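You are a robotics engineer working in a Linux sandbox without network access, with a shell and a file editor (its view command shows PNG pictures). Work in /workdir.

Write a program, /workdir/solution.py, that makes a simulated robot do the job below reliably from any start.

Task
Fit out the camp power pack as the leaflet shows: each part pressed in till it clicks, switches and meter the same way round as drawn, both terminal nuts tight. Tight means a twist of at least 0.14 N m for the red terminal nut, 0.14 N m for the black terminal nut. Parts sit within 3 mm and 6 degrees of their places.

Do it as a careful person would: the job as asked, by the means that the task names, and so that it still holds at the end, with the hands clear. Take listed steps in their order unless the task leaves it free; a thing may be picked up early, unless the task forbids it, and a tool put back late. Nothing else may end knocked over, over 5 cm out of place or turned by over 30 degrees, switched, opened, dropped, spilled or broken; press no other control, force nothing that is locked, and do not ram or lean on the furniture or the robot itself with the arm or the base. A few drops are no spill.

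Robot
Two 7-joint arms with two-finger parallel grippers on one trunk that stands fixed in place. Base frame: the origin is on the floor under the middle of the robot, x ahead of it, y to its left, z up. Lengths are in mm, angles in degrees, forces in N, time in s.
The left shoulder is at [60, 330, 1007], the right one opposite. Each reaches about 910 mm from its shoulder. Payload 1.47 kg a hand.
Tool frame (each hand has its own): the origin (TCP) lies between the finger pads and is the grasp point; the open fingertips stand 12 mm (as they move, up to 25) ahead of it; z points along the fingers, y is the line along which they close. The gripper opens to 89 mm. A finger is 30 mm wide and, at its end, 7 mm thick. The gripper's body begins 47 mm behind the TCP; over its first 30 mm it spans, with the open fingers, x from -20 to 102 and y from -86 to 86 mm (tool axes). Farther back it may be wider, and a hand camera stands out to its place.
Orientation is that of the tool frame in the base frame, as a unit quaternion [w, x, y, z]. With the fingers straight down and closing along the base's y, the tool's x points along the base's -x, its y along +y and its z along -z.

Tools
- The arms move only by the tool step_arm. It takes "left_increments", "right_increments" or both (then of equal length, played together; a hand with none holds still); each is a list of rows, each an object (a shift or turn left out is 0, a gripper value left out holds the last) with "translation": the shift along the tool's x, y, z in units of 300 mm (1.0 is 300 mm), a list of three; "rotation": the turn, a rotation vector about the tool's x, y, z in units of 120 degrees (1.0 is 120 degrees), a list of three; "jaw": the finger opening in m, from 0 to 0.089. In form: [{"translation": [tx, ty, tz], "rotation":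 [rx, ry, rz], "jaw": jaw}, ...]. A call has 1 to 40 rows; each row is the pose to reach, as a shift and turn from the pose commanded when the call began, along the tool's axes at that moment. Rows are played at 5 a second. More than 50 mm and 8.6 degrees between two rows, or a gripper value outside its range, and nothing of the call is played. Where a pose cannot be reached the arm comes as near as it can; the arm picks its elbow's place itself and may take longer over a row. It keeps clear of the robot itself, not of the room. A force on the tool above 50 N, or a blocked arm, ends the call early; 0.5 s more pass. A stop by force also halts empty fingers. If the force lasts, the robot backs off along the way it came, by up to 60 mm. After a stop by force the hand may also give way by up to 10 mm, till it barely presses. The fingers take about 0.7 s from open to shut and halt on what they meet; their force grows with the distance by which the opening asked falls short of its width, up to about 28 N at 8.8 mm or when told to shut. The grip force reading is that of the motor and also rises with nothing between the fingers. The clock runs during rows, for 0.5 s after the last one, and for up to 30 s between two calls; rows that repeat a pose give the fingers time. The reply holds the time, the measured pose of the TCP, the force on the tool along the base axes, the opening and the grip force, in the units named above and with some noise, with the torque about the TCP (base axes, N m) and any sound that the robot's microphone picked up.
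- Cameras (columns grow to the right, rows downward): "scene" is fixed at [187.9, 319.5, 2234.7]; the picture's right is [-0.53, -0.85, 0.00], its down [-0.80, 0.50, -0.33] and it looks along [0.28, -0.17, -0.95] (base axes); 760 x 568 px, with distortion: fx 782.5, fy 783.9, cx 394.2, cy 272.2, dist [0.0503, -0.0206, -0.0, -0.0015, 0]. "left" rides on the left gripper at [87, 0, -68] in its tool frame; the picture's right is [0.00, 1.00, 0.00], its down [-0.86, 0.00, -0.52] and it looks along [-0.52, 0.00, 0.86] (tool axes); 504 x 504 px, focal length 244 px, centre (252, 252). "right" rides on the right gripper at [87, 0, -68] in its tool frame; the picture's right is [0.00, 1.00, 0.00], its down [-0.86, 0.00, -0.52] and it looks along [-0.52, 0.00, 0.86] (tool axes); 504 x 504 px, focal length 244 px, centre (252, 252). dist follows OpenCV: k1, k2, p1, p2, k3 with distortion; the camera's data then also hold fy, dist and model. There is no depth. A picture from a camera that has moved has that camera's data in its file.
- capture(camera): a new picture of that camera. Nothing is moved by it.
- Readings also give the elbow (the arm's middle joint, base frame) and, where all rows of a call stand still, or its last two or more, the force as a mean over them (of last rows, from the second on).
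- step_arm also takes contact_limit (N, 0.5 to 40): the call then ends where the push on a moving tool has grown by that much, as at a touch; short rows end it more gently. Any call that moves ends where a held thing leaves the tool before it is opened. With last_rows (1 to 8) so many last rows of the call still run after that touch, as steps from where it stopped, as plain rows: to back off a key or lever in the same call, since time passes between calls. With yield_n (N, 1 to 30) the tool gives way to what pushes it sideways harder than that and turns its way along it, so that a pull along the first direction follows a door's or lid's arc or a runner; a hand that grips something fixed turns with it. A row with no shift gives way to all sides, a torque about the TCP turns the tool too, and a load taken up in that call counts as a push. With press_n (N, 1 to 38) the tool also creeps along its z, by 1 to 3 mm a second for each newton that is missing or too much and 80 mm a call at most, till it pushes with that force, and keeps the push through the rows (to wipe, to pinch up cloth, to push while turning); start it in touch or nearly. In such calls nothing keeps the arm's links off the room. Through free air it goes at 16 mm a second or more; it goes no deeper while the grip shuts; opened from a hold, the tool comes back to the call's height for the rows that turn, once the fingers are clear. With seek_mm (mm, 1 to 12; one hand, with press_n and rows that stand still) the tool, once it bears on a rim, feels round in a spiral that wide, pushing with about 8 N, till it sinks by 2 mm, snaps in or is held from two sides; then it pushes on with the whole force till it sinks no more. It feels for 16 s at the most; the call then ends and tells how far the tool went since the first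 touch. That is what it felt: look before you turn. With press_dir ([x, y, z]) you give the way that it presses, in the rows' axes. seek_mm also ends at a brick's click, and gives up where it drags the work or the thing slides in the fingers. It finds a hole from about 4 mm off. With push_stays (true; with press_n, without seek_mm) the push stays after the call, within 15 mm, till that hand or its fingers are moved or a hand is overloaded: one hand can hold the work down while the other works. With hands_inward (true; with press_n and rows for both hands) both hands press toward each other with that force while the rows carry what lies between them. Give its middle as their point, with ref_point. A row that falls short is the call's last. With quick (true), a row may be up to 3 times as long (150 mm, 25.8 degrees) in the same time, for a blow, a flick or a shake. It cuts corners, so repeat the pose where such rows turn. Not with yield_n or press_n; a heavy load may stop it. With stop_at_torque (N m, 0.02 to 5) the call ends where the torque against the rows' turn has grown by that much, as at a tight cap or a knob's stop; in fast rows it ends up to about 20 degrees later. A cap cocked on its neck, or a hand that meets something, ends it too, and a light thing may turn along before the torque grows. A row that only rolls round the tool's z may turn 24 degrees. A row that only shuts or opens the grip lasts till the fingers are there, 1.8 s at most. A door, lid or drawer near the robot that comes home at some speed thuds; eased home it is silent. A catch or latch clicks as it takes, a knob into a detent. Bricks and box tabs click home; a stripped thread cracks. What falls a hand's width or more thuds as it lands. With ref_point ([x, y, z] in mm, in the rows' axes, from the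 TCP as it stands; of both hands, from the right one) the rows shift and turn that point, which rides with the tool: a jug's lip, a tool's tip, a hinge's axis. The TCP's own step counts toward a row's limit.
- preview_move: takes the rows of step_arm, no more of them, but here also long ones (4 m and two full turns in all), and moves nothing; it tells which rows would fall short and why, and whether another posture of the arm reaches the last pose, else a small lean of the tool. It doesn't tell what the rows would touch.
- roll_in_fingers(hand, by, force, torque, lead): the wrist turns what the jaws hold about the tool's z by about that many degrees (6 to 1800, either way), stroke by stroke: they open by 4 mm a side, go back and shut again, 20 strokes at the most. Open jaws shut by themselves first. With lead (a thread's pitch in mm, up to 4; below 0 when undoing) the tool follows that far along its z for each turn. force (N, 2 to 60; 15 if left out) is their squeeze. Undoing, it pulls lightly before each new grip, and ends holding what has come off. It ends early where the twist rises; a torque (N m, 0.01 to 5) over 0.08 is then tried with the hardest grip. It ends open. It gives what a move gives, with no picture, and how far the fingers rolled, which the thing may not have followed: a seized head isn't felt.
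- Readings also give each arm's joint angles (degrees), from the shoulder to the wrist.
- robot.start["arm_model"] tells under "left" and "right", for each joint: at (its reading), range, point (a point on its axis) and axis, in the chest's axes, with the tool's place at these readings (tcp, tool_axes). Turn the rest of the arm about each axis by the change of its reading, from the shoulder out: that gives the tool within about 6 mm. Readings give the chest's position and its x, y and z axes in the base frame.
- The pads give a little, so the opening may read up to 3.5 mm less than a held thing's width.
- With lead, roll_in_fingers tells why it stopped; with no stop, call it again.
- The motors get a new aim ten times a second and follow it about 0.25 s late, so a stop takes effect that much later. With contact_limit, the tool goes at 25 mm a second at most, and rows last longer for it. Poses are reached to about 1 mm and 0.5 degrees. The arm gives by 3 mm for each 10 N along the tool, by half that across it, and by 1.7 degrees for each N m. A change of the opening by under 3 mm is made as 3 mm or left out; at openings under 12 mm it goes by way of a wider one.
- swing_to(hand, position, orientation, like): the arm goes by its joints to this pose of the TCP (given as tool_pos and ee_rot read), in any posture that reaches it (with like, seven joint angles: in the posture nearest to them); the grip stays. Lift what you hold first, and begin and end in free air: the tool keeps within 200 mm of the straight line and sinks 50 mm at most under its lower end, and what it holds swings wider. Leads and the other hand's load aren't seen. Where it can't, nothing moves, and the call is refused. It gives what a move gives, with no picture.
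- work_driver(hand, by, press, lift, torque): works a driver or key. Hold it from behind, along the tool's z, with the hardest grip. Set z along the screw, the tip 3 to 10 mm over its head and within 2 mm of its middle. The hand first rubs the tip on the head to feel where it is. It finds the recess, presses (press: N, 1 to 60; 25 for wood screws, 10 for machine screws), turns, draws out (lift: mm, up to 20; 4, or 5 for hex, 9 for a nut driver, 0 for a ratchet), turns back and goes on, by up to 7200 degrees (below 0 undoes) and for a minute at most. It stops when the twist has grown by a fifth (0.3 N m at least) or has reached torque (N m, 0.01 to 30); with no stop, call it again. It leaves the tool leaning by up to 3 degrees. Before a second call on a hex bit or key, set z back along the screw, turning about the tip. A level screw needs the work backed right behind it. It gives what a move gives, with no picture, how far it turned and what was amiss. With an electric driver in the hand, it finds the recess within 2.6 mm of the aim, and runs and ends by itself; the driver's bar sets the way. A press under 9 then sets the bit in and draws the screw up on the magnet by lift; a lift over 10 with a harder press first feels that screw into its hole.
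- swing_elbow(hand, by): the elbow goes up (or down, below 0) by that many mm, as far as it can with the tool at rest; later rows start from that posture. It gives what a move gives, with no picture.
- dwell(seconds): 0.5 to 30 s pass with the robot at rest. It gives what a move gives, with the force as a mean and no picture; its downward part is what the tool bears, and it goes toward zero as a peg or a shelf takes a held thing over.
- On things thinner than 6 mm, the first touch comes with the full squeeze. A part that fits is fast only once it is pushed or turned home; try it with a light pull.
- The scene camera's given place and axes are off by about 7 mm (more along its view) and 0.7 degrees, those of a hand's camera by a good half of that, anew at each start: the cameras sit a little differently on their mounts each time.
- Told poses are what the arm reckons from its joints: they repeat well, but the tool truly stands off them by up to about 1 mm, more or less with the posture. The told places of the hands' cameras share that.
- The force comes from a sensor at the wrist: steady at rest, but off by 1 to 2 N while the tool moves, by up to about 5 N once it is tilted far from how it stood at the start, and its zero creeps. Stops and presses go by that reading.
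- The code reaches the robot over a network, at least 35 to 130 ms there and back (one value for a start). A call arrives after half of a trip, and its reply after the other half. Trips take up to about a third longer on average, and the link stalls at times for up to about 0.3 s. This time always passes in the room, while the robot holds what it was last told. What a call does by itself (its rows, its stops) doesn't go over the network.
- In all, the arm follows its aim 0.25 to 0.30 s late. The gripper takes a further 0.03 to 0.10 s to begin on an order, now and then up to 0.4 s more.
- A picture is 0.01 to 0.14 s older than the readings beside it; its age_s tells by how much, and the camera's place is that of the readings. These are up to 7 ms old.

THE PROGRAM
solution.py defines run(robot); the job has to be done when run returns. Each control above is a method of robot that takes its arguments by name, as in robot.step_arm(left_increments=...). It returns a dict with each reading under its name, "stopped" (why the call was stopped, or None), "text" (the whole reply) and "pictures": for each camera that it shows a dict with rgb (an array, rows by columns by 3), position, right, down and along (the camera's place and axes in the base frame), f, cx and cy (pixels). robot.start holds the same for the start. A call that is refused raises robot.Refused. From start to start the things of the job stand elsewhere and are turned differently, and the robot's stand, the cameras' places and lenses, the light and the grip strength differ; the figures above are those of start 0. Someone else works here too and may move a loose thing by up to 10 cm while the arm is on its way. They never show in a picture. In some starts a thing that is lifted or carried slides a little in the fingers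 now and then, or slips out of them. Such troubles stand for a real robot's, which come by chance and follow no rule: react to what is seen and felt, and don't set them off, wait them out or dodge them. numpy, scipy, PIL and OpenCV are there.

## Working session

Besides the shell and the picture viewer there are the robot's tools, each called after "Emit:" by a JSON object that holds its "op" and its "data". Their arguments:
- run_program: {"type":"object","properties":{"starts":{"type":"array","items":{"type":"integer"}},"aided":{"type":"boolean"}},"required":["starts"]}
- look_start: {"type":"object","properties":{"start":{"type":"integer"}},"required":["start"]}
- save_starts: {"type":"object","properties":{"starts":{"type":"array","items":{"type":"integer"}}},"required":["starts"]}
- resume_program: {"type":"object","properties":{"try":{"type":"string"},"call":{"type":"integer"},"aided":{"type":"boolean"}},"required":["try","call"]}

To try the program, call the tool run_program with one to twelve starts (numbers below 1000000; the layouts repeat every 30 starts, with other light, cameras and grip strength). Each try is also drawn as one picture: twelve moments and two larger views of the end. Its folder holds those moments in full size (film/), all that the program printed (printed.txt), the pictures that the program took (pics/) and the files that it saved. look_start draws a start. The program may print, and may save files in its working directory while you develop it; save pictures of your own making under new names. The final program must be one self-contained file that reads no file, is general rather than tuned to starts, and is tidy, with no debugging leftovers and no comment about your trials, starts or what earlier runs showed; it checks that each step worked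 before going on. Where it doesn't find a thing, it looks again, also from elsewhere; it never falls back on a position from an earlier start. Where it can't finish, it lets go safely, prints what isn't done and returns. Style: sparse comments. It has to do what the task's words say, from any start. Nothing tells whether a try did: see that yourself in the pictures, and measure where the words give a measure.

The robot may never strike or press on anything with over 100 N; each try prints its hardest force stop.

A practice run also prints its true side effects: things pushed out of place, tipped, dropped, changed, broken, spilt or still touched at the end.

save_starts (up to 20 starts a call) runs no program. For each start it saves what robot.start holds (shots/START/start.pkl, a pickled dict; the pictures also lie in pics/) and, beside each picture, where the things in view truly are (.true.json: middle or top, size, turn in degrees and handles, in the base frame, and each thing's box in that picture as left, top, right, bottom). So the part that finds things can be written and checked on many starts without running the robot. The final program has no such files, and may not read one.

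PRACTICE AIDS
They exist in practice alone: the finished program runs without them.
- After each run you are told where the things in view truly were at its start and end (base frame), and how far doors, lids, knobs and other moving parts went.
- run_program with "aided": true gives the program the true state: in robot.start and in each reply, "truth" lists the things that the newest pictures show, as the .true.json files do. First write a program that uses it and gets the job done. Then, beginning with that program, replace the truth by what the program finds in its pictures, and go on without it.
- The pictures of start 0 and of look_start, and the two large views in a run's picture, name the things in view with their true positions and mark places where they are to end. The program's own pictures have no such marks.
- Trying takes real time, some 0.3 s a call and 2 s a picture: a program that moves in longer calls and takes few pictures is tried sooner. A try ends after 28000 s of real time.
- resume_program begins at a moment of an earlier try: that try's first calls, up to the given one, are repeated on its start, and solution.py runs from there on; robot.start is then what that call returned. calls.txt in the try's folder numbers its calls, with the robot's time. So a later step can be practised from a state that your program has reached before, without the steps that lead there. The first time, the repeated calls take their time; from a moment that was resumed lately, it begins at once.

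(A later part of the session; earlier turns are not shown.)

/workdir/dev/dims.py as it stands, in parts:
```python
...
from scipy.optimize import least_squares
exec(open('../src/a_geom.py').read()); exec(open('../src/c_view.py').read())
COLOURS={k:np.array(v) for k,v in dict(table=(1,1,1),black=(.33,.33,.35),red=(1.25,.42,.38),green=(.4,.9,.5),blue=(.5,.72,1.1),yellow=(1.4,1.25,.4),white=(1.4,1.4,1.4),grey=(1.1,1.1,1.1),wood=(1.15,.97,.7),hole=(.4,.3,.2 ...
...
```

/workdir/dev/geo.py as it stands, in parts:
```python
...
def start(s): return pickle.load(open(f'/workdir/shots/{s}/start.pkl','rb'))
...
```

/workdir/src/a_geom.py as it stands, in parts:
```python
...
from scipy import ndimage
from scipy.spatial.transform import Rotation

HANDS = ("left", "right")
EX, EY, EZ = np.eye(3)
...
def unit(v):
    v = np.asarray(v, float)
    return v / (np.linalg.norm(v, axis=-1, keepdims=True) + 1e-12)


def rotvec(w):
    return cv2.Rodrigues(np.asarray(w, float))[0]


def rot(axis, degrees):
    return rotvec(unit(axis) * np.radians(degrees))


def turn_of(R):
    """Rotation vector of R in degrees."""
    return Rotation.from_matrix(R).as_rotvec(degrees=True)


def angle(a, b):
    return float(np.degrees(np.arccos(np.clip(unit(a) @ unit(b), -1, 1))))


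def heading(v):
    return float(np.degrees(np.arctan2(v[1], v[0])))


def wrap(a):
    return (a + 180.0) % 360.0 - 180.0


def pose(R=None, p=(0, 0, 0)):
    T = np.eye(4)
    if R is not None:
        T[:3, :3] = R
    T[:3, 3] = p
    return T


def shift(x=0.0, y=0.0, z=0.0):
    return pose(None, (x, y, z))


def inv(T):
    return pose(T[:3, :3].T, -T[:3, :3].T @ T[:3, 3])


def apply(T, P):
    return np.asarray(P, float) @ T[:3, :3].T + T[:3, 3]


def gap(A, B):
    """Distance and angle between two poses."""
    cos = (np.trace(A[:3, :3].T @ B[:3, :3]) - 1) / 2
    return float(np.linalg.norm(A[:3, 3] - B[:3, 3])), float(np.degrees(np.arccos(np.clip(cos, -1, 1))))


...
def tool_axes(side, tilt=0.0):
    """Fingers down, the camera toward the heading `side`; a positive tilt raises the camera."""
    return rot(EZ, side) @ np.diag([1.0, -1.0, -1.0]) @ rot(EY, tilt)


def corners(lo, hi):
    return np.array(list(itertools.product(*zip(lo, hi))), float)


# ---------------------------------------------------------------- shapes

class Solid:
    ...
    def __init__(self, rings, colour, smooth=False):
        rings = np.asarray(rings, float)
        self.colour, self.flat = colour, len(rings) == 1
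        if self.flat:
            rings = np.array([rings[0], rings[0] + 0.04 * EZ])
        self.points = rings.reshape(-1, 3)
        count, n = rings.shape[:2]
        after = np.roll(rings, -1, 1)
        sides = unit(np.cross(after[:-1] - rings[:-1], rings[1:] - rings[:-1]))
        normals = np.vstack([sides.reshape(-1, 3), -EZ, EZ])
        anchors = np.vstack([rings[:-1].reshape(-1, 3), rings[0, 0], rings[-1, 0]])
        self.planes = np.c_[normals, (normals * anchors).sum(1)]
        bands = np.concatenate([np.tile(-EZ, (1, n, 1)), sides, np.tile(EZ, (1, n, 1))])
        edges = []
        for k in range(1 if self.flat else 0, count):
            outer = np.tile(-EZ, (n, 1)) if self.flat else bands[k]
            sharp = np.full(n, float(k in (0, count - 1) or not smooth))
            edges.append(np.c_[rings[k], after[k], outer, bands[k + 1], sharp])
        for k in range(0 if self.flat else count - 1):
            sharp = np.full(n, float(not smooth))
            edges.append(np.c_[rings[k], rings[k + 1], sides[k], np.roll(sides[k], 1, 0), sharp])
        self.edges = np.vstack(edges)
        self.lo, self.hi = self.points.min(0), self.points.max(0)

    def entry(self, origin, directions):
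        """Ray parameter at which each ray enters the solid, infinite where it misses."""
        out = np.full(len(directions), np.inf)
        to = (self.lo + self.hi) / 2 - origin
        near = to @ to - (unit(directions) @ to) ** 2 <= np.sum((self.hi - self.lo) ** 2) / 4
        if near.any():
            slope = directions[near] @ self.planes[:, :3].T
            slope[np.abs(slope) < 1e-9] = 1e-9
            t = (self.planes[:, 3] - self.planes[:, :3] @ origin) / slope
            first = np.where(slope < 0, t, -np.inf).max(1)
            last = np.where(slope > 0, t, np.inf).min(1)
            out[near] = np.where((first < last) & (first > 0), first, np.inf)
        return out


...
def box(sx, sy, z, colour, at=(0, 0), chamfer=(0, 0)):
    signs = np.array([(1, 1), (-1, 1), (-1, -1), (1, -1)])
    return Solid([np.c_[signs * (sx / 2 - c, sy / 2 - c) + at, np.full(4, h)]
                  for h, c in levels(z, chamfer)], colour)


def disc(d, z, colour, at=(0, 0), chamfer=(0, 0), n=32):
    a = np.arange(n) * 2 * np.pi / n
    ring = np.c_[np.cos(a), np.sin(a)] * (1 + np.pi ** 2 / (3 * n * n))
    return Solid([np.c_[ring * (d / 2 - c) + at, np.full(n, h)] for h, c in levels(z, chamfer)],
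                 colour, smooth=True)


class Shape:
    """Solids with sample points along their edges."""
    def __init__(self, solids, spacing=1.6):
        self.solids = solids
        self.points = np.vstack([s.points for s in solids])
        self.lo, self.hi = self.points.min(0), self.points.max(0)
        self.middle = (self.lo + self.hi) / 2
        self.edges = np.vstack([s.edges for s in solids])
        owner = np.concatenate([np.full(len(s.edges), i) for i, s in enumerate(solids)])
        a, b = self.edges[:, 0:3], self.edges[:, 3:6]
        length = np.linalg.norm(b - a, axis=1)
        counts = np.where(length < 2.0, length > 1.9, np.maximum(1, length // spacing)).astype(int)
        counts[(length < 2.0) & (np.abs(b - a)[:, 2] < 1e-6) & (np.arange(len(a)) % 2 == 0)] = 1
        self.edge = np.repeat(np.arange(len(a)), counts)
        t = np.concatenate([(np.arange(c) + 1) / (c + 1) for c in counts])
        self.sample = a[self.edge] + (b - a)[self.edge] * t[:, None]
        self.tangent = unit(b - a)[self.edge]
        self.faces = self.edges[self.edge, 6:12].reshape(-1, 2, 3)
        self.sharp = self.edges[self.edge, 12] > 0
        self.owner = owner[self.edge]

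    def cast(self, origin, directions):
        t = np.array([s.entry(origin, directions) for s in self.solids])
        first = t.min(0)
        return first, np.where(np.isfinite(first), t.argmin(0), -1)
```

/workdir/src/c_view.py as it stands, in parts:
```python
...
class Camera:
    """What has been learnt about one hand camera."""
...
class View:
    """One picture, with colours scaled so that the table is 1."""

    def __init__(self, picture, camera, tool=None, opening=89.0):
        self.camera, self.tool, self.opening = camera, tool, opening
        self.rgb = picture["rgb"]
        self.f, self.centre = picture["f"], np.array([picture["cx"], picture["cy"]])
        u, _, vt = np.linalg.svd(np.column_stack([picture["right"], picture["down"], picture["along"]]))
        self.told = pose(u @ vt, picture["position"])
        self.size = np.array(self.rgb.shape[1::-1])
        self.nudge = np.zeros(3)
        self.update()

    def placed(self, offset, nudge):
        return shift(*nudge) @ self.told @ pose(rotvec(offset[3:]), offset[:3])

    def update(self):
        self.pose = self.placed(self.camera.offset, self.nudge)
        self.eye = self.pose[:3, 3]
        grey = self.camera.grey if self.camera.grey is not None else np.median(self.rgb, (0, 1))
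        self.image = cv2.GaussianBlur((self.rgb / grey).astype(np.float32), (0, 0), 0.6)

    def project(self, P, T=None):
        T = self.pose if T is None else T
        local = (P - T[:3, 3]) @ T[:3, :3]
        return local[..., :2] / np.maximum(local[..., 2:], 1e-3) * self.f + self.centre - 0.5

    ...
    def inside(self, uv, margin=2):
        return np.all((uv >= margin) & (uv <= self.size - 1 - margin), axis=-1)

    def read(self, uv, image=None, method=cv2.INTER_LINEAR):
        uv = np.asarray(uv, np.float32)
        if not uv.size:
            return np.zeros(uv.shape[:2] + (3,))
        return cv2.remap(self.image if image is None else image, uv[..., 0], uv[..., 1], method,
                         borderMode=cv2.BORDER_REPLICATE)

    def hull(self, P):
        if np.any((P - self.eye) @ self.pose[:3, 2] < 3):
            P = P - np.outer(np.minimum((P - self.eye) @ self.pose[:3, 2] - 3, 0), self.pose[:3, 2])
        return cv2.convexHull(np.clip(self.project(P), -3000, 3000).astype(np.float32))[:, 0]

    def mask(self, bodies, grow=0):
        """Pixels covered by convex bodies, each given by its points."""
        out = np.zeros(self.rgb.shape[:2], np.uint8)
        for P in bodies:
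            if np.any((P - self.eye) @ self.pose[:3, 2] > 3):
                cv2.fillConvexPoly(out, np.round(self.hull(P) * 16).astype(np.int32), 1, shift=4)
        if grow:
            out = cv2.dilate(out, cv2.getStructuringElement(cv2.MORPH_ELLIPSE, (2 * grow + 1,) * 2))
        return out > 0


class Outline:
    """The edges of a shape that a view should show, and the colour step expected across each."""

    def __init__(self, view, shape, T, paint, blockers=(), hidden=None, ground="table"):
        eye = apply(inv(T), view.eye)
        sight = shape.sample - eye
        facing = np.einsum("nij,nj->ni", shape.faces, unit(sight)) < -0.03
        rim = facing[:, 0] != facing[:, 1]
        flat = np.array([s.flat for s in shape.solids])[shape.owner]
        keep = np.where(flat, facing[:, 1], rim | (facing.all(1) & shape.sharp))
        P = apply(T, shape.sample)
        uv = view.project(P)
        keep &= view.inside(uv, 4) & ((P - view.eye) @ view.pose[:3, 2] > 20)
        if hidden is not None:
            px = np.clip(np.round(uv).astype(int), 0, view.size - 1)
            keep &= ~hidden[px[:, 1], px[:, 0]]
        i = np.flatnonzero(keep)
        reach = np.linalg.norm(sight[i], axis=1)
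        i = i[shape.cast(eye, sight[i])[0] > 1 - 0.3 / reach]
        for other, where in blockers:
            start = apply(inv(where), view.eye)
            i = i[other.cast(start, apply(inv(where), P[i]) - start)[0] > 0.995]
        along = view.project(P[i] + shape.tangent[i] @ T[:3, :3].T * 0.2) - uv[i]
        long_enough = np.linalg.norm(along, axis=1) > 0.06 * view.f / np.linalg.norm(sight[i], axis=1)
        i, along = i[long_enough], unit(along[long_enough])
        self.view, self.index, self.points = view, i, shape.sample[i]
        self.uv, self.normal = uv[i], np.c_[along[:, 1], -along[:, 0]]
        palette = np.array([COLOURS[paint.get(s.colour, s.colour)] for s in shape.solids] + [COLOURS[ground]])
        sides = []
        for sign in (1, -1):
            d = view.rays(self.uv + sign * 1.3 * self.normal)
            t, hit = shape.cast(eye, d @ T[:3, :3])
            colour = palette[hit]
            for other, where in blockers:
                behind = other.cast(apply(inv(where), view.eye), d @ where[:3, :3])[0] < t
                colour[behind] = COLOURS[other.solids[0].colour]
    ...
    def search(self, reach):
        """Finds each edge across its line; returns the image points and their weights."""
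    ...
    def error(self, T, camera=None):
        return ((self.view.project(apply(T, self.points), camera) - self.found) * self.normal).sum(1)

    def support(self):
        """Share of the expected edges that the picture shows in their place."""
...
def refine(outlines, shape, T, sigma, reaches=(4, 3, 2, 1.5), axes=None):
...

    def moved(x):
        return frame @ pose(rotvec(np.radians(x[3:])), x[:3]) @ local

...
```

View /tmp/a.png

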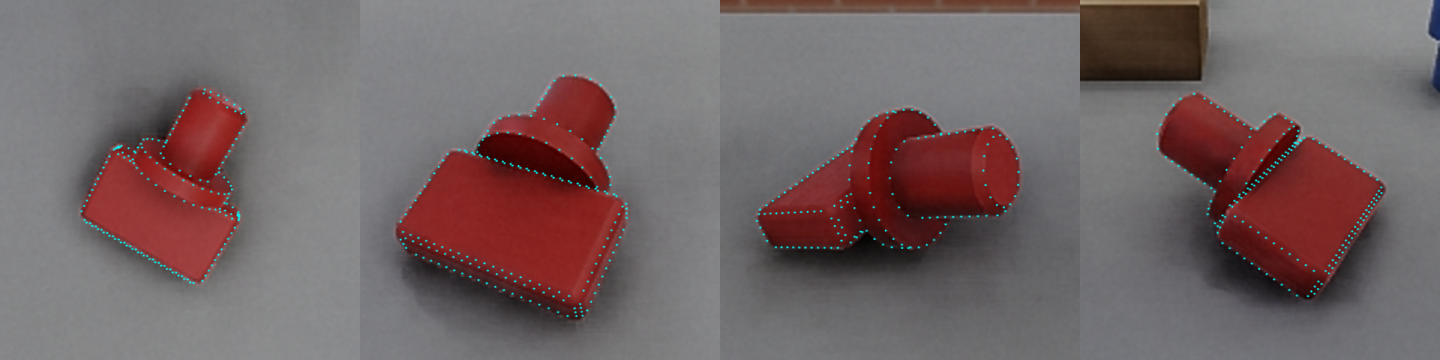

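```bash
cd /workdir; python - <<'E'
s=open('src/a_geom.py').read()
s=s.replace("from scipy.spatial.transform import Rotation","from scipy.spatial import ConvexHull\nfrom scipy.spatial.transform import Rotation")
s=s.replace('''# ---------------------------------------------------------------- shapes
''','''# A block is a 5 x 3 array: three axes, the centre and the half sizes.

def block(lo, hi, grow=0.0):
    lo, hi = np.asarray(lo, float), np.asarray(hi, float)
    return np.vstack([np.eye(3), (lo + hi) / 2, np.abs(hi - lo) / 2 + grow])


def moved(blocks, T):
    """Blocks (K, 5, 3) at one pose or at each of N poses."""
    T = np.asarray(T)[..., None, :, :]
    out = blocks @ np.swapaxes(T[..., :3, :3], -1, -2)
    out[..., 3, :] += T[..., :3, 3]
    out[..., 4, :] = blocks[..., 4, :]
    return out


def block_corners(blocks):
    signs = corners(-np.ones(3), np.ones(3))
    return blocks[..., None, 3, :] + (signs * blocks[..., None, 4, :]) @ blocks[..., :3, :]


def clearance(groups, obstacles, far=60.0):
    """Lower bound of the distance from each group of blocks (N, K, 5, 3) to the obstacles."""
    out = np.full(len(groups), far)
    radius = np.linalg.norm(groups[:, :, 4], axis=-1)
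    local = np.einsum("mij,nkmj->nkmi", obstacles[:, :3], groups[:, :, None, 3] - obstacles[:, 3])
    outside = np.linalg.norm(np.maximum(np.abs(local) - obstacles[:, 4], 0), axis=-1)
    n, k, m = np.nonzero(outside - radius[..., None] < far)
    a, b = groups[n, k], obstacles[m]
    R = a[:, :3] @ b[:, :3].transpose(0, 2, 1)
    size, ha, hb = np.abs(R), a[:, 4, :, None], b[:, None, 4]
    t = a[:, :3] @ (b[:, 3] - a[:, 3])[..., None]
    by_a = np.abs(t) - ha - (size * hb).sum(2, keepdims=True)
    by_b = np.abs((t * R).sum(1, keepdims=True)) - hb - (size * ha).sum(1, keepdims=True)
    i, j = [1, 2, 0], [2, 0, 1]
    by_edges = (np.abs(t[:, j] * R[:, i] - t[:, i] * R[:, j]) - ha[:, i] * size[:, j] - ha[:, j] * size[:, i]
                - hb[..., i] * size[..., j] - hb[..., j] * size[..., i])
    by_edges = np.where(size < 0.999, by_edges / np.sqrt(np.maximum(1 - R ** 2, 1e-6)), -np.inf)
    np.minimum.at(out, n, np.maximum(np.maximum(by_a.max((1, 2)), by_b.max((1, 2))), by_edges.max((1, 2))))
    return out


# ---------------------------------------------------------------- shapes
''')
s=s.replace('''        self.middle = (self.lo + self.hi) / 2
''','''        self.middle = (self.lo + self.hi) / 2
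        self.blocks = np.array([block(s.lo, s.hi) for s in solids if not s.flat])
''')
s=s.replace("self.colour, self.flat = colour, len(rings) == 1","self.colour, self.flat, self.round = colour, len(rings) == 1, smooth")
open('src/a_geom.py','w').write(s)
s=open('src/c_view.py').read()
s=s.replace("def moved(x):","def at(x):").replace("moved(x)","at(x)")
open('src/c_view.py','w').write(s)
E
cat > src/b_models.py <<'E'


# ---------------------------------------------------------------- the kit

TABLE, PACK_HEIGHT = 740.0, 85.0

# Colours as multiples of the table's; "paint" stands for the colour of the single part.
COLOURS = {name: np.array(rgb) for name, rgb in dict(
    table=(1, 1, 1), face=(0.85, 0.85, 0.9), black=(0.33, 0.33, 0.35), white=(1.4, 1.4, 1.4),
    grey=(1.1, 1.1, 1.1), red=(1.25, 0.42, 0.38), green=(0.38, 0.87, 0.47), blue=(0.52, 0.73, 1.1),
    yellow=(1.4, 1.25, 0.4), orange=(1.4, 0.85, 0.4), wood=(1.15, 0.97, 0.7), hole=(0.42, 0.28, 0.24),
    brass=(1.3, 1.1, 0.35), clear=(0.95, 1.0, 1.05), case=(0.8, 0.38, 0.22), paper=(1.3, 1.28, 1.28)).items()}


class Kind:
    """A kind of thing, its z axis as when fitted.

    `downs`: rough directions that may point down at rest. `turns`: how many ways round look
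    alike (0: any). `foot` and `head`: the solid to grip at either end, and the height that
    the pads must stay under or over. `sink`: depth of its lower end under the pack's face.
    """

    def __init__(self, name, solids, downs, turns, foot=None, head=None, sink=0.0):
        self.name, self.shape, self.turns = name, Shape(solids), turns
        self.foot, self.head, self.sink = foot, head, sink
        facets = ConvexHull(self.shape.points).equations
        self.rests = []
        for down in downs:
            facet = facets[np.argmax(facets[:, :3] @ unit(down))]
            R = Rotation.align_vectors([-EZ], [facet[:3]])[0].as_matrix()
            middle = R @ self.shape.middle
            self.rests.append(pose(R, (-middle[0], -middle[1], -facet[3])))


def outlet(name, turns, marks):
    solids = [disc(28, (0, 17), "paint", chamfer=(1.2, 0)), disc(36, (17, 29), "paint", chamfer=(0, 1))]
    return Kind(name, solids + marks, [-EZ, (1, 0, -0.25), EZ], turns, (0, 15.0), (1, 19.0), 17.0)


NUT = Kind("nut", [disc(28, (0, 18), "paint"), disc(10.5, 18, "hole")],
           [-EZ, EX], 0, (0, 7.0), (0, 10.5), -5.0)
LIGHTER = outlet("lighter outlet", 0, [disc(23.2, 29, "white"), disc(20.7, 29.05, "black")])
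USB = outlet("USB outlet", 2, [box(11.6, 4, 29, "black", (0, y)) for y in (-5, 5)])
METER = outlet("volt meter", 1, [box(24, 11, 29, "black", (0, 4.8))])
SWITCH = Kind("switch", [box(18, 26, (0, 17), "black", chamfer=(1.2, 0)), box(24, 32, (17, 26), "black"),
                         box(17, 24, (26, 29.5), "paint"), box(10, 3.5, 29.5, "white", (0, 7.5))],
              [(1, 0, -0.19), (-1, 0, -0.19), -EZ, (0, 1, -0.19), (0, -1, -0.19), EZ],
              1, (0, 15.0), (1, 18.7), 17.0)
RELAY = Kind("relay", [box(22, 22, (0, 12), "black", chamfer=(1.2, 0)), box(28, 28, (12, 37), "paint")],
             [EX, -EZ, EZ], 4, (1, 22.0), (1, 26.0), 12.0)
FUSE = Kind("fuse", [box(9, 29, (12, 34), "paint", chamfer=(1.3, 0))]
            + [box(0.9, 8, (0, 12), "white", (0, y)) for y in (-8, 8)],
            [EX, EY, EZ], 2, (0, 21.5), (0, 25.0), 22.0)
COVER = Kind("cover", [box(190, 42, (0, 20), "paint")], [-EZ], 2, (0, 6.0), (0, 10.0))
KEY = Kind("key", [disc(14, (0, 17), "paint", chamfer=(1.2, 0)), disc(24, (17, 21), "paint"),
                   box(33.5, 7.6, (21, 41), "paint", chamfer=(0.8, 0.8))],
           [(0, 1, 0.4), EX, EZ, -EZ], 2, (0, 15.0), (2, 25.0), 17.0)
RACK = Kind("rack", [box(240, 56, (0, 22), "paint")]
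            + [box(11, 31, 22, "hole", (x, 0)) for x in range(-100, 101, 40)], [-EZ], 2)
BLOCK = Kind("block", [box(50, 50, (0, 24), "paint"), disc(16, 24, "hole")], [-EZ], 4)

# The leaflet's steps in order: kind, colour, and place on the pack's face.
STEPS = ([(NUT, "red", 75, 68), (NUT, "black", 135, 68), (LIGHTER, "black", -130, 68),
          (LIGHTER, "black", -80, 68), (USB, "blue", -30, 68), (METER, "white", 20, 68)]
         + [(SWITCH, c, -130 + 45 * k, 6) for k, c in enumerate(("blue", "yellow", "green", "red"))]
         + [(RELAY, "grey", 60, 6), (RELAY, "grey", 115, 6)]
         + [(FUSE, c, -130 + 31 * k, -62)
            for k, c in enumerate(("yellow", "yellow", "green", "orange", "red", "blue"))]
         + [(COVER, "clear", -52.5, -62), (KEY, "red", 115, -62)])


def pack_shape():
    """The empty pack; its origin is the middle of its face, x runs along the rows."""
    solids = [box(320, 200, (-PACK_HEIGHT, 0), "face")]
    solids += [disc(6, 0, "white", (x, y)) for x in (-154.4, 154.4) for y in (-94.2, 94.2)]
    solids += [box(195, 3, (0, 5), "black", (-52.5, -62 + y)) for y in (-23.6, 23.6)]
    solids += [box(3, 44.2, (0, 5), "black", (-52.5 + x, -62)) for x in (-96, 96)]
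    for kind, colour, x, y in STEPS:
        if kind is NUT:
            solids += [disc(28, (0, 5), colour, (x, y)), disc(8, (5, 17), "brass", (x, y), (0, 1))]
        elif kind is SWITCH:
            solids += [box(18.7, 26.7, 0, "hole", (x, y)), box(22, 5, 0, colour, (x, y - 21))]
        elif kind is RELAY:
            solids += [box(22.7, 22.7, 0, "black", (x, y))]
        elif kind is FUSE:
            solids += [box(9.65, 29.6, 0, "hole", (x, y)), box(6, 7, 0, colour, (x - 11, y - 32.7))]
        elif kind is not COVER:
            solids += [disc(14.7 if kind is KEY else 28.7, 0, "hole", (x, y))]
    return Shape(solids, 2.5)


PACK = pack_shape()

# The leaflet on its stand; the origin is the middle of its lower edge.
LEAFLET = Shape([box(420, 297, (-3, 0), "paper", (0, 148.5))], 6.0)
LEAFLET_SLOPE = 52.0
E
cat > src/d_arm.py <<'E'


# ---------------------------------------------------------------- the arms

LENS = pose(np.column_stack([EY, (-0.857, 0, -0.515), (-0.515, 0, 0.857)]), (87, 0, -68))
WIDE_OPEN = 88.0


def tip(opening):
    """How far the fingertips stand ahead of the TCP."""
    return 12.0 + 55.0 * (np.sqrt(1 - ((opening / 2 - 8.2) / 55.0) ** 2) - 0.752)


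def hand_blocks(opening):
    """The hand in its tool frame; the pads and their backs come first."""
    h, t = opening / 2, tip(opening)
    finger = [((-15, h, t - 37), (15, h + 7, t)), ((-11, h + 7, t - 37), (11, h + 14, t - 5)),
              ((-16, h, t - 72), (16, h + 25, t - 37)), ((-13, h + 25, t - 112), (13, 62 + 0.65 * h, t - 50))]
    flip = np.array([1, -1, 1])
    out = [block(np.array(lo) * f, np.array(hi) * f) for lo, hi in finger for f in (1, flip)]
    body = [((-24, -58, -90), (24, 58, -47)), ((-38, -56, -175), (38, 56, -90)),
            ((-62, -22, -128), (-24, 22, -75)), ((74, -19, -105), (118, 19, -62)),
            ((36, -8, -130), (90, 8, -85)), ((-42, -42, -290), (42, 42, -175))]
    return np.array(out + [block(lo, hi, 2.0) for lo, hi in body])


def beams(a, b, radius):
    """Blocks round the lines from points a to points b."""
    x = unit(b - a)
    y = unit(np.cross(x, (0.02, 0.03, 1.0)))
    half = np.full(a.shape, float(radius))
    half[:, 0] = np.linalg.norm(b - a, axis=1) / 2 + 0.8 * radius
    return np.stack([x, y, np.cross(x, y), (a + b) / 2, half], 1)


class Arm:
    """Kinematics of one arm, for many postures at once."""

    def __init__(self, model, chest):
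        self.points, self.axes = np.array(model["point"]) + chest, unit(model["axis"])
        self.at, self.limits = np.array(model["at"]), np.array(model["range"]).T
        self.tool = pose(np.array(model["tool_axes"]).T, np.array(model["tcp"]) + chest)
        self.cross = np.cross(np.eye(3), self.axes[:, None])
        self.shoulder, self.sign = self.points[0], np.sign(self.axes[0, 2])

    def forward(self, q):
        """Tool poses, and a point on each joint's axis with its direction."""
        turn = np.radians(q - self.at)[..., None, None]
        steps = np.tile(np.eye(4), (len(q), 7, 1, 1))
        steps[..., :3, :3] += np.sin(turn) * self.cross + (1 - np.cos(turn)) * (self.cross @ self.cross)
        steps[..., :3, 3] = self.points - np.einsum("njab,jb->nja", steps[..., :3, :3], self.points)
        for k in range(1, 7):
            steps[:, k] = steps[:, k - 1] @ steps[:, k]
        points = np.einsum("njab,jb->nja", steps[..., :3, :3], self.points) + steps[..., :3, 3]
        return steps[:, 6] @ self.tool, points, np.einsum("njab,jb->nja", steps[..., :3, :3], self.axes)

    def links(self, q):
        """Blocks round the wrist and the forearm."""
        T, points, _ = self.forward(q)
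        wrist = points[:, 5]
        on_axis = T[:, :3, 3] + T[:, :3, 2] * ((wrist - T[:, :3, 3]) * T[:, :3, 2]).sum(1, keepdims=True)
        return np.stack([beams(on_axis, wrist, 46), beams(wrist, points[:, 3], 60)], 1)

    def seed(self, T):
        to = T[:, :3, 3] - 247 * T[:, :3, 2] - self.shoulder
        q = np.tile([0.0, 10, 0, 95, 0, 70, 0], (len(T), 1))
        q[:, 0] = self.sign * np.degrees(np.arctan2(to[:, 1], to[:, 0]))
        now, _, axes = self.forward(q)
        rest = Rotation.from_matrix(T[:, :3, :3] @ now[:, :3, :3].transpose(0, 2, 1)).as_quat()
        q[:, 6] = wrap(2 * np.degrees(np.arctan2((rest[:, :3] * axes[:, 6]).sum(1), rest[:, 3])))
        return q

    def solve(self, T, seed=None):
        """Postures for tool poses, and the strain of each (infinite where out of reach)."""
        T = np.asarray(T).reshape(-1, 4, 4)
        q = self.seed(T) if seed is None else np.array(np.broadcast_to(seed, (len(T), 7)), float)
        for k in range(24):
            now, points, axes = self.forward(q)
            miss = np.c_[(T[:, :3, 3] - now[:, :3, 3]) / 300,
                         Rotation.from_matrix(T[:, :3, :3] @ now[:, :3, :3].transpose(0, 2, 1)).as_rotvec()]
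            J = np.concatenate([np.cross(axes, now[:, None, :3, 3] - points) / 300, axes], 2)
            ease = -np.radians(q) * (0, 0, 0.5, 0, 0.2, 0, 0) * (k < 16 and seed is None)
            square = J.transpose(0, 2, 1) @ J + 0.002 * np.eye(6)
            step = ease + (J @ np.linalg.solve(square, (miss - (ease[:, None] @ J)[:, 0])[..., None]))[..., 0]
            q += np.degrees(step) * np.minimum(1, 0.4 / (np.abs(step).max(1, keepdims=True) + 1e-9))
            q[:, 3] = np.maximum(q[:, 3], 27)
            if seed is None:
                q[:, 6] = wrap(q[:, 6])
        spare = np.minimum(q - self.limits[0], self.limits[1] - q).min(1)
        strain = (np.maximum(0, 25 - spare) / 12 + np.maximum(0, 62 - q[:, 3]) / 12
                  + np.maximum(0, 25 - q[:, 5]) / 15 + np.abs(q[:, 4]) / 90 + np.abs(q[:, 6]) / 400)
        reached = (np.linalg.norm(miss, axis=1) < 0.003) & (spare > 5) & (q[:, 3] > 32) & (np.abs(q[:, 0]) < 125)
        return q, np.where(reached, strain, np.inf)


class Body:
    """The robot and its latest readings."""

    def __init__(self, robot):
        self.robot, self.now = robot, dict(robot.start)
        chest = np.array(robot.start["chest position"])
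        self.arms = {h: Arm(robot.start["arm_model"][h], chest) for h in HANDS}
        self.cameras = {h: Camera() for h in HANDS}

    def call(self, name, **arguments):
        reply = getattr(self.robot, name)(**arguments)
        self.now.update(reply)
        return reply

    def tool(self, hand):
        w, x, y, z = self.now[hand + "_ee_rot"]
        return pose(Rotation.from_quat([x, y, z, w]).as_matrix(), self.now[hand + "_tool_pos"])

    def joints(self, hand):
        return np.array(self.now[hand + "_joint angles"], float)

    def opening(self, hand):
        return float(self.now[hand + "_opening"])

    def force(self, hand):
        return np.array(self.now[hand + "_ft_force"], float)

    def blocks(self, hand):
        return np.concatenate([moved(hand_blocks(self.opening(hand)), self.tool(hand)),
                               self.arms[hand].links(self.joints(hand)[None])[0]])

    def line(self, hand, goal, speed=200.0, jaw=None, hold=0, **options):
        """Moves the tool straight to a pose."""
        step = inv(self.tool(hand)) @ goal
        shove, turn = step[:3, 3], turn_of(step[:3, :3])
        count = int(np.clip(np.ceil(max(np.linalg.norm(shove) / speed * 5, np.linalg.norm(turn) / 8)), 1, 40 - hold))
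        grip = {} if jaw is None else {"jaw": float(np.clip(jaw, 0, WIDE_OPEN)) / 1000}
        rows = [dict(translation=(shove * k / count / 300).tolist(), rotation=(turn * k / count / 120).tolist(),
                     **grip) for k in range(1, count + 1)]
        return self.call("step_arm", **{hand + "_increments": rows + rows[-1:] * hold}, **options)

    def jaws(self, hand, opening):
        row = {"jaw": float(np.clip(opening, 0, WIDE_OPEN)) / 1000}
        return self.call("step_arm", **{hand + "_increments": [row, row]})

    def swing(self, hand, goal, q):
        x, y, z, w = Rotation.from_matrix(goal[:3, :3]).as_quat().tolist()
        return self.call("swing_to", hand=hand, position=goal[:3, 3].tolist(), orientation=[w, x, y, z],
                         like=[float(a) for a in q])

    def picture(self, hand):
        self.call("dwell", seconds=0.5)
        picture = self.call("capture", camera=hand)["pictures"][hand]
        view = View(picture, self.cameras[hand], self.tool(hand), self.opening(hand))
        view.robot = np.concatenate([self.blocks(h) for h in HANDS if h != hand])
        return view
E
cat > dev/build.py <<'E'
import sys,glob
def source(extra=(),mods=None):
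    files=sorted(glob.glob('/workdir/src/*.py'))
    if mods: files=[f for f in files if f.split('/')[-1][0] in mods]
    return ''.join(open(f).read() for f in files)+''.join('\n\n'+open('/workdir/dev/'+e).read() for e in extra)
if __name__=='__main__':
    mods=sys.argv[1] if sys.argv[1]!='all' else None
    s=source(sys.argv[2:],mods); compile(s,'solution.py','exec'); open('/workdir/solution.py','w').write(s); print(len(s.splitlines()),'lines')
E
cat > dev/t_arm.py <<'E'
from build import *; from geo import start; import time
exec(source())
np.set_printoptions(suppress=True,precision=1,linewidth=160)
s=start(0)
class R: start=s
b=Body(R)
for h in HANDS:
    a=b.arms[h]; print(gap(a.forward(b.joints(h)[None])[0][0],b.tool(h)))
    Ts=np.array([pose(tool_axes(side,t),a.shoulder*[1,1,0]+[r,0,770]) for r in (150,200,250,400,600,700,720,800) for side,t in((0,0),(90,0),(160,0),(0,30),(90,45))])
    t=time.time(); q,c=a.solve(Ts); print(time.time()-t)
    for T,qq,cc in zip(Ts,q,c): print(T[:3,3],T[:3,0],qq,round(cc,2))
    t=time.time(); a.solve(np.tile(Ts,(10,1,1))); print(time.time()-t)
    break
for k in (NUT,LIGHTER,SWITCH,RELAY,FUSE,KEY): print(k.name,[(round(angle(r[:3,2],EZ),1),round(apply(r,k.shape.middle)[2],1)) for r in k.rests])
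A=np.array([block((0,0,0),(10,10,10))]); B=moved(A,pose(rot((1,1,0),40),(25,3,2)))
print(clearance(A[None],B),clearance(B[None],A)); 
from scipy.spatial.distance import cdist
g=np.array(list(itertools.product(np.linspace(0,10,11),repeat=3))); print(cdist(g,apply(pose(rot((1,1,0),40),(25,3,2)),g)).min())
t=time.time(); print(clearance(moved(hand_blocks(30),np.tile(Ts,(10,1,1))),np.concatenate([moved(PACK.blocks,shift(500,300,825))]*3))[:40],time.time()-t)
E
cd dev; python t_arm.py
```

```text
(0.3100481848060381, 0.0)
0.010276317596435547
[209.9 330.3 770. ] [1. 0. 0.] [  0.  -58.4   0.  193.7  -0.   44.7   0. ] inf
[209.9 330.3 770. ] [0. 1. 0.] [ -0.  -58.4   0.  193.7  -0.   44.7  90. ] inf
[209.9 330.3 770. ] [-0.9  0.3  0. ] [ -0.  -58.5   0.  193.7  -0.   44.8 160. ] inf
[209.9 330.3 770. ] [0.9 0.  0.5] [ -0.1 -25.    0.  211.7  -0.1 -36.7  -0. ] inf
[209.9 330.3 770. ] [0.  0.7 0.7] [ 40.8  -8.    2.1 172.1 -38.   56.6 165.8] 2.18
[259.9 330.3 770. ] [1. 0. 0.] [  0.  -29.6   0.  182.9  -0.   26.7   0. ] inf
[259.9 330.3 770. ] [0. 1. 0.] [ -0.  -29.6   0.  182.9  -0.   26.7  90. ] inf
[259.9 330.3 770. ] [-0.9  0.3  0. ] [ -0.  -29.6   0.  182.9  -0.   26.7 160. ] inf
[259.9 330.3 770. ] [0.9 0.  0.5] [  0.  -54.2   0.  208.6  -0.   -4.5   0.1] inf
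[259.9 330.3 770. ] [0.  0.7 0.7] [ 34.1  -1.7   0.5 165.  -44.7  55.8 163.3] 2.02
[309.9 330.3 770. ] [1. 0. 0.] [  0.  -15.7   0.  173.2  -0.   22.5   0. ] 1.6
[309.9 330.3 770. ] [0. 1. 0.] [ -0.  -15.7   0.  173.2  -0.   22.5  90. ] 1.82
[309.9 330.3 770. ] [-0.9  0.3  0. ] [ -0.  -15.7   0.  173.2  -0.   22.5 160. ] 2.0
[309.9 330.3 770. ] [0.9 0.  0.5] [  0.    3.1   0.  190.9   0.  -44.    0. ] inf
[309.9 330.3 770. ] [0.  0.7 0.7] [ 30.1   4.3  -1.2 157.2 -48.4  55.7 160.3] 1.8
[459.9 330.3 770. ] [1. 0. 0.] [  0.    9.5   0.  143.6  -0.   26.8   0. ] 0.0
[459.9 330.3 770. ] [0. 1. 0.] [ -0.    9.5  -0.  143.6  -0.   26.8  90. ] 0.22
[459.9 330.3 770. ] [-0.9  0.3  0. ] [ -0.    9.5  -0.  143.7  -0.   26.8 160. ] 1.23
[459.9 330.3 770. ] [0.9 0.  0.5] [  0.   12.   -0.  164.4   0.  -26.5  -0. ] 4.13
[459.9 330.3 770. ] [0.  0.7 0.7] [ 25.7  21.9  -6.4 131.1 -49.2  57.  148.3] 0.92
[659.9 330.3 770. ] [1. 0. 0.] [ 0.  39.1 -0.  95.4 -0.  45.5  0. ] 0.0
[659.9 330.3 770. ] [0. 1. 0.] [-0.  39.1 -0.  95.4 -0.  45.5 90. ] 0.22
[659.9 330.3 770. ] [-0.9  0.3  0. ] [ -0.   39.1  -0.   95.4  -0.   45.5 160. ] 1.23
[659.9 330.3 770. ] [0.9 0.  0.5] [  0.   32.2  -0.  123.7  -0.   -6.    0. ] 2.07
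[659.9 330.3 770. ] [0.  0.7 0.7] [ 22.9  50.1 -11.8  84.3 -38.4  64.9 126.9] 0.74
[759.9 330.3 770. ] [1. 0. 0.] [ 0.  61.7 -0.  54.7 -0.  63.6  0. ] 0.61
[759.9 330.3 770. ] [0. 1. 0.] [-0.  61.7 -0.  54.7 -0.  63.6 90. ] 0.84
[759.9 330.3 770. ] [-0.9  0.3  0. ] [ -0.   61.7  -0.   54.8  -0.   63.5 160. ] 1.84
[759.9 330.3 770. ] [0.9 0.  0.5] [ 0.  45.4 -0.  98.3 -0.   6.4  0. ] 1.24
[759.9 330.3 770. ] [0.  0.7 0.7] [ 16.6  82.6 -13.4  27.  -30.3  84.8 109.8] inf
[779.9 330.3 770. ] [1. 0. 0.] [ 0.  71.6 -0.  36.6 -0.  71.8  0. ] 2.12
[779.9 330.3 770. ] [0. 1. 0.] [-0.  71.6 -0.  36.6  0.  71.8 90. ] 2.34
[779.9 330.3 770. ] [-0.9  0.3  0. ] [ -0.   71.5  -0.   36.8  -0.   71.7 160. ] 3.33
[779.9 330.3 770. ] [0.9 0.  0.5] [ 0.  48.5 -0.  92.3 -0.   9.2  0. ] 1.05
[779.9 330.3 770. ] [0.  0.7 0.7] [ 17.7  85.  -23.   27.  -20.3  88.1 105.9] inf
[859.9 330.3 770. ] [1. 0. 0.] [ -0.   95.9  -0.   27.    0.  111.7   0. ] inf
[859.9 330.3 770. ] [0. 1. 0.] [ -0.   95.9  -0.   27.    0.  111.7  90. ] inf
[859.9 330.3 770. ] [-0.9  0.3  0. ] [ -0.   95.9  -0.   27.    0.  111.5 160. ] inf
[859.9 330.3 770. ] [0.9 0.  0.5] [ 0.  65.  -0.  60.7 -0.  24.2  0. ] 0.16
[859.9 330.3 770. ] [0.  0.7 0.7] [-11.8 123.8 -59.8  27.  -13.5 168.   71.6] inf
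0.06678962707519531
nut [(0.0, np.float64(9.0)), (90.0, np.float64(14.0))]
lighter outlet [(0.0, np.float64(14.5)), (75.8, np.float64(16.8)), (180.0, np.float64(14.5))]
switch [(79.2, np.float64(11.4)), (79.2, np.float64(11.4)), (0.0, np.float64(14.8)), (79.2, np.float64(15.3)), (79.2, np.float64(15.3)), (180.0, np.float64(14.8))]
relay [(90.0, np.float64(14.0)), (0.0, np.float64(18.5)), (180.0, np.float64(18.5))]
fuse [(90.0, np.float64(4.5)), (90.0, np.float64(14.5)), (180.0, np.float64(17.0))]
key [(113.2, np.float64(11.3)), (90.0, np.float64(16.8)), (180.0, np.float64(20.5)), (0.0, np.float64(20.5))]
[15.] [15.]
15.0
[ 10.1  58.3  60.   60.   58.4   5.    8.3  18.   52.4   8.4   4.1 -30.2 -10.    4.5 -41.6 -43.2 -43.2 -43.2 -52.8 -58.  -16.1 -40.1 -30.2 -40.  -46.7  35.9
  28.1   0.   -5.   28.1  55.9  48.1   5.   12.3  48.1  60.   60.   60.   60.   60. ] 0.03604316711425781
```

```bash
cd /workdir; python - <<'E'
s=open('src/c_view.py').read()
s=s.replace('''    def __init__(self, picture, camera, tool=None, opening=89.0):
        self.camera, self.tool, self.opening = camera, tool, opening
''','''    def __init__(self, picture, camera, tool, robot):
        self.camera, self.tool, self.robot = camera, tool, robot
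''')
s=s.replace('''        self.image = cv2.GaussianBlur((self.rgb / grey).astype(np.float32), (0, 0), 0.6)
''','''        self.image = cv2.GaussianBlur((self.rgb / grey).astype(np.float32), (0, 0), 0.6)
        self.hidden = self.mask(block_corners(self.robot), 2)
''')
s=s.replace('''    def __init__(self, view, shape, T, paint, blockers=(), hidden=None, ground="table"):
''','''    def __init__(self, view, shape, T, paint=None, blockers=(), hidden=None, ground="table"):
''')
s=s.replace('''        if hidden is not None:
            px = np.clip(np.round(uv).astype(int), 0, view.size - 1)
            keep &= ~hidden[px[:, 1], px[:, 0]]
''','''        px = np.clip(np.round(uv), 0, view.size - 1).astype(int)
        keep &= ~(view.hidden if hidden is None else hidden)[px[:, 1], px[:, 0]]
''')
s=s.replace("COLOURS[paint.get(s.colour, s.colour)] for s in shape.solids]","COLOURS[s.tint(paint)] for s in shape.solids]")
s=s.replace('''    def hull(self, P):
        if np.any((P - self.eye) @ self.pose[:3, 2] < 3):
            P = P - np.outer(np.minimum((P - self.eye) @ self.pose[:3, 2] - 3, 0), self.pose[:3, 2])
        return cv2.convexHull(np.clip(self.project(P), -3000, 3000).astype(np.float32))[:, 0]
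''','''    def hull(self, P):
        depth = (P - self.eye) @ self.pose[:3, 2] - 10
        if np.any(depth < 0):
            i, j = np.nonzero((depth[:, None] > 0) & (depth < 0))
            P = np.vstack([P[depth > 0], P[i] + (P[j] - P[i]) * (depth[i] / (depth[i] - depth[j]))[:, None]])
        return cv2.convexHull(self.project(P).astype(np.float32))[:, 0]
''').replace("@ self.pose[:3, 2] > 3):","@ self.pose[:3, 2] > 10):")
open('src/c_view.py','w').write(s)
s=open('src/a_geom.py').read()
s=s.replace('''    def entry(self''','''    def tint(self, paint):
        return paint if self.colour == "paint" else self.colour

    def entry(self''')
open('src/a_geom.py','w').write(s)
s=open('src/d_arm.py').read()
s=s.replace('''        view = View(picture, self.cameras[hand], self.tool(hand), self.opening(hand))
        view.robot = np.concatenate([self.blocks(h) for h in HANDS if h != hand])
        return view
''','''        in_sight = np.concatenate([self.blocks(hand)[:9], self.blocks(other(hand))])
        return View(picture, self.cameras[hand], self.tool(hand), in_sight)
''')
s=s.replace('''def tip(opening):''','''def other(hand):
    return HANDS[hand == "left"]


def tip(opening):''')
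open('src/d_arm.py','w').write(s)
E
cat > src/e_find.py <<'E'


# ---------------------------------------------------------------- finding the pack

def find_pack(views):
    """Matches the pack's face against top views at its height; returns the pose and the match."""
    cell = 4.0
    x, y = np.meshgrid(np.arange(-158, 160, cell / 2) - 1, np.arange(-98, 100, cell / 2) - 1)
    hit = PACK.cast(np.array([0, 0, 1e5]), np.c_[x.ravel(), y.ravel(), np.full(x.size, -1e5)])[1]
    face = np.array([COLOURS[s.colour] for s in PACK.solids], np.float32)[hit].reshape(x.shape + (3,))
    face = cv2.GaussianBlur(cv2.resize(face, None, fx=0.5, fy=0.5, interpolation=cv2.INTER_AREA), (0, 0), 0.8)
    grid = np.stack(np.meshgrid(np.arange(-480, 480, cell), np.arange(-480, 480, cell), 0.0), -1)[:, :, 0]
    best = (-1.0, None)
    for view in views:
        image = cv2.GaussianBlur(view.image, (0, 0), 1.5)
        image[view.hidden] = np.median(image[~view.hidden], 0)
        for yaw in range(-180, 180, 3):
            frame = pose(rot(EZ, yaw), (550, 0, TABLE + PACK_HEIGHT))
            uv = view.project(apply(frame, grid))
            top = np.where(view.inside(uv)[..., None], view.read(uv, image), np.float32(1))
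            _, score, _, (col, row) = cv2.minMaxLoc(cv2.matchTemplate(top, face, cv2.TM_CCOEFF_NORMED))
            if score > best[0] and top[row:row + 50, col:col + 80].std() > 0.03:
                best = (score, frame @ shift(*(grid[row, col] + (158, 98, 0))))
    return best[1], best[0]


def calibrate(views, pack, reaches):
    """Fits the cameras' mounts and the pack's pose to the pack's edges in all views."""
    cameras = list(dict.fromkeys(v.camera for v in views))
    prior = np.concatenate([(30, 30, 1.0, 0.2)] + [(4, 4, 4, 0.008, 0.008, 0.008)] * len(cameras)
                           + [(0.25, 0.25, 0.25)] * len(views))
    x = np.concatenate([(0, 0, pack[2, 3] - TABLE - PACK_HEIGHT, 0)] + [c.offset for c in cameras]
                       + [v.nudge for v in views])
    columns = [np.r_[0:4, 4 + 6 * cameras.index(v.camera) + np.arange(6), 4 + 6 * len(cameras) + 3 * k + np.arange(3)]
               for k, v in enumerate(views)]

    def pack_at(x):
        return pose(rotvec(EZ * x[3]) @ pack[:3, :3], x[:3] + (*pack[:2, 3], TABLE + PACK_HEIGHT))

    def errors(line, x):
        return line.error(pack_at(x), line.view.placed(x[4:10], x[10:13]))

    for reach in reaches:
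        lines = [Outline(v, PACK, pack_at(x)).search(reach) for v in views]
        for scale in np.linspace(reach * 0.6, max(0.35, reach * 0.2), 4):
            H, g = np.diag(prior ** -2), x / prior ** 2
            for line, cols in zip(lines, columns):
                r = errors(line, x[cols])
                J = np.column_stack([(errors(line, x[cols] + d) - r) / 1e-4 for d in np.eye(13) * 1e-4])
                w = line.weight / (1 + (r / scale) ** 2) ** 2 / max(1.0, reach / 2) ** 2
                H[np.ix_(cols, cols)] += J.T @ (J * w[:, None])
                g[cols] += J.T @ (w * r)
            x = x - np.linalg.solve(H, g)
        for view, cols in zip(views, columns):
            view.camera.offset, view.nudge = x[cols[4:10]], x[cols[10:]]
            view.update()
    return pack_at(x)
E
cat > dev/t_pack.py <<'E'
from build import *; from geo import start; import time; from sheet import *
exec(source())
np.set_printoptions(suppress=True,precision=1,linewidth=160)
out={}
for i in range(30):
    s=start(i)
    class R: start=s
    b=Body(R); t=time.time()
    vs=[View(s['pictures'][h],b.cameras[h],b.tool(h),np.concatenate([b.blocks(h)[:9],b.blocks(other(h))])) for h in HANDS]
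    T,sc=find_pack(vs); T2=calibrate(vs,T,(6,4,3,2))
    print(i,round(sc,2),T[:3,3],heading(T[:3,0]).__round__(1),T2[:3,3],heading(T2[:3,0]).__round__(1),[round(Outline(v,PACK,T2).support(),2) for v in vs],round(time.time()-t,1))
    out[i]=T2
pickle.dump(out,open('packs.pkl','wb'))
E
cd dev; python t_pack.py
```

```text
0 0.67 [652.  -2. 825.] -90.0 [651.8  -3.4 825.3] -90.2 [0.76, 0.71] 2.5
1 0.8 [408. -42. 825.] -90.0 [404.8 -47.5 825.5] -90.1 [0.67, 0.84] 2.3
2 0.73 [652. 102. 825.] -90.0 [656.4  98.6 824.9] -90.0 [0.79, 0.78] 2.3
3 0.84 [548.   6. 825.] -90.0 [552.2   2.6 824.9] -89.8 [0.73, 0.84] 2.4
4 0.87 [ 504. -150.  825.] -90.0 [ 503.7 -151.   824.6] -89.9 [0.79, 0.84] 2.5
5 0.89 [448.  98. 825.] -90.0 [448.9  99.2 824.9] -90.1 [0.79, 0.73] 2.4
6 0.85 [516. -54. 825.] -90.0 [513.5 -49.5 824.5] -89.6 [0.8, 0.28] 2.4
7 0.78 [556.  54. 825.] -90.0 [553.5  54.8 824.8] -89.8 [0.31, 0.67] 2.3
8 0.86 [ 456. -102.  825.] -90.0 [ 454.2 -103.2  825. ] -90.2 [0.81, 0.85] 2.4
9 0.76 [604. -54. 825.] -90.0 [602.2 -49.7 824.9] -90.1 [0.74, 0.72] 2.4
10 0.88 [608. -50. 825.] -90.0 [607.9 -52.5 824.5] -90.3 [0.71, 0.78] 2.5
11 0.76 [604. -46. 825.] -90.0 [603.8 -48.1 824.7] -90.0 [0.78, 0.75] 2.4
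12 0.78 [608.  46. 825.] -90.0 [606.5  47.6 825. ] -90.3 [0.68, 0.81] 2.4
13 0.55 [708.  50. 825.] -90.0 [708.4  54.9 824.6] -90.2 [0.79, 0.65] 2.3
14 0.88 [456. -98. 825.] -90.0 [ 456.8 -100.1  824.2] -90.0 [0.81, 0.75] 2.2
15 0.53 [712.  50. 825.] -90.0 [704.3  45.4 825.1] -89.9 [0.68, 0.62] 2.3
16 0.71 [656. -98. 825.] -90.0 [653.1 -98.4 825.3] -89.7 [0.78, 0.76] 2.3
17 0.75 [400. -54. 825.] -90.0 [399.5 -49.6 825.4] -90.0 [0.79, 0.77] 2.3
18 0.8 [560. 106. 825.] -90.0 [556.7 100.2 824.8] -90.2 [0.74, 0.15] 2.3
19 0.88 [408.  46. 825.] -90.0 [404.3  50.1 825.1] -90.1 [0.83, 0.73] 2.4
20 0.83 [604.  50. 825.] -90.0 [604.5  50.8 824.9] -89.7 [0.81, 0.75] 2.4
21 0.87 [460. 198. 825.] -90.0 [458.  200.5 824.3] -90.0 [0.77, 0.77] 2.4
22 0.71 [660.  46. 825.] -90.0 [658.4  49.4 824.7] -90.1 [0.7, 0.69] 2.4
23 0.8 [ 708. -102.  825.] -90.0 [ 702.9 -103.2  825.4] -90.3 [0.71, 0.77] 2.4
24 0.64 [660.   6. 825.] -90.0 [656.2   0.9 824.9] -89.9 [0.74, 0.76] 2.3
25 0.88 [604.   2. 825.] -90.0 [606.7  -3.7 824.8] -90.3 [0.71, 0.83] 2.3
26 0.62 [656. 106. 825.] -90.0 [656.1  98.4 824.8] -90.0 [0.76, 0.77] 2.4
27 0.71 [656.   2. 825.] -90.0 [654.1   0.7 824.9] -90.0 [0.79, 0.7] 2.4
28 0.88 [564. 102. 825.] -90.0 [558.3 100.8 824.9] -90.3 [0.78, 0.69] 2.4
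29 0.85 [548.  -2. 825.] -90.0 [554.5   0.4 824.4] -89.6 [0.8, 0.77] 2.3
```

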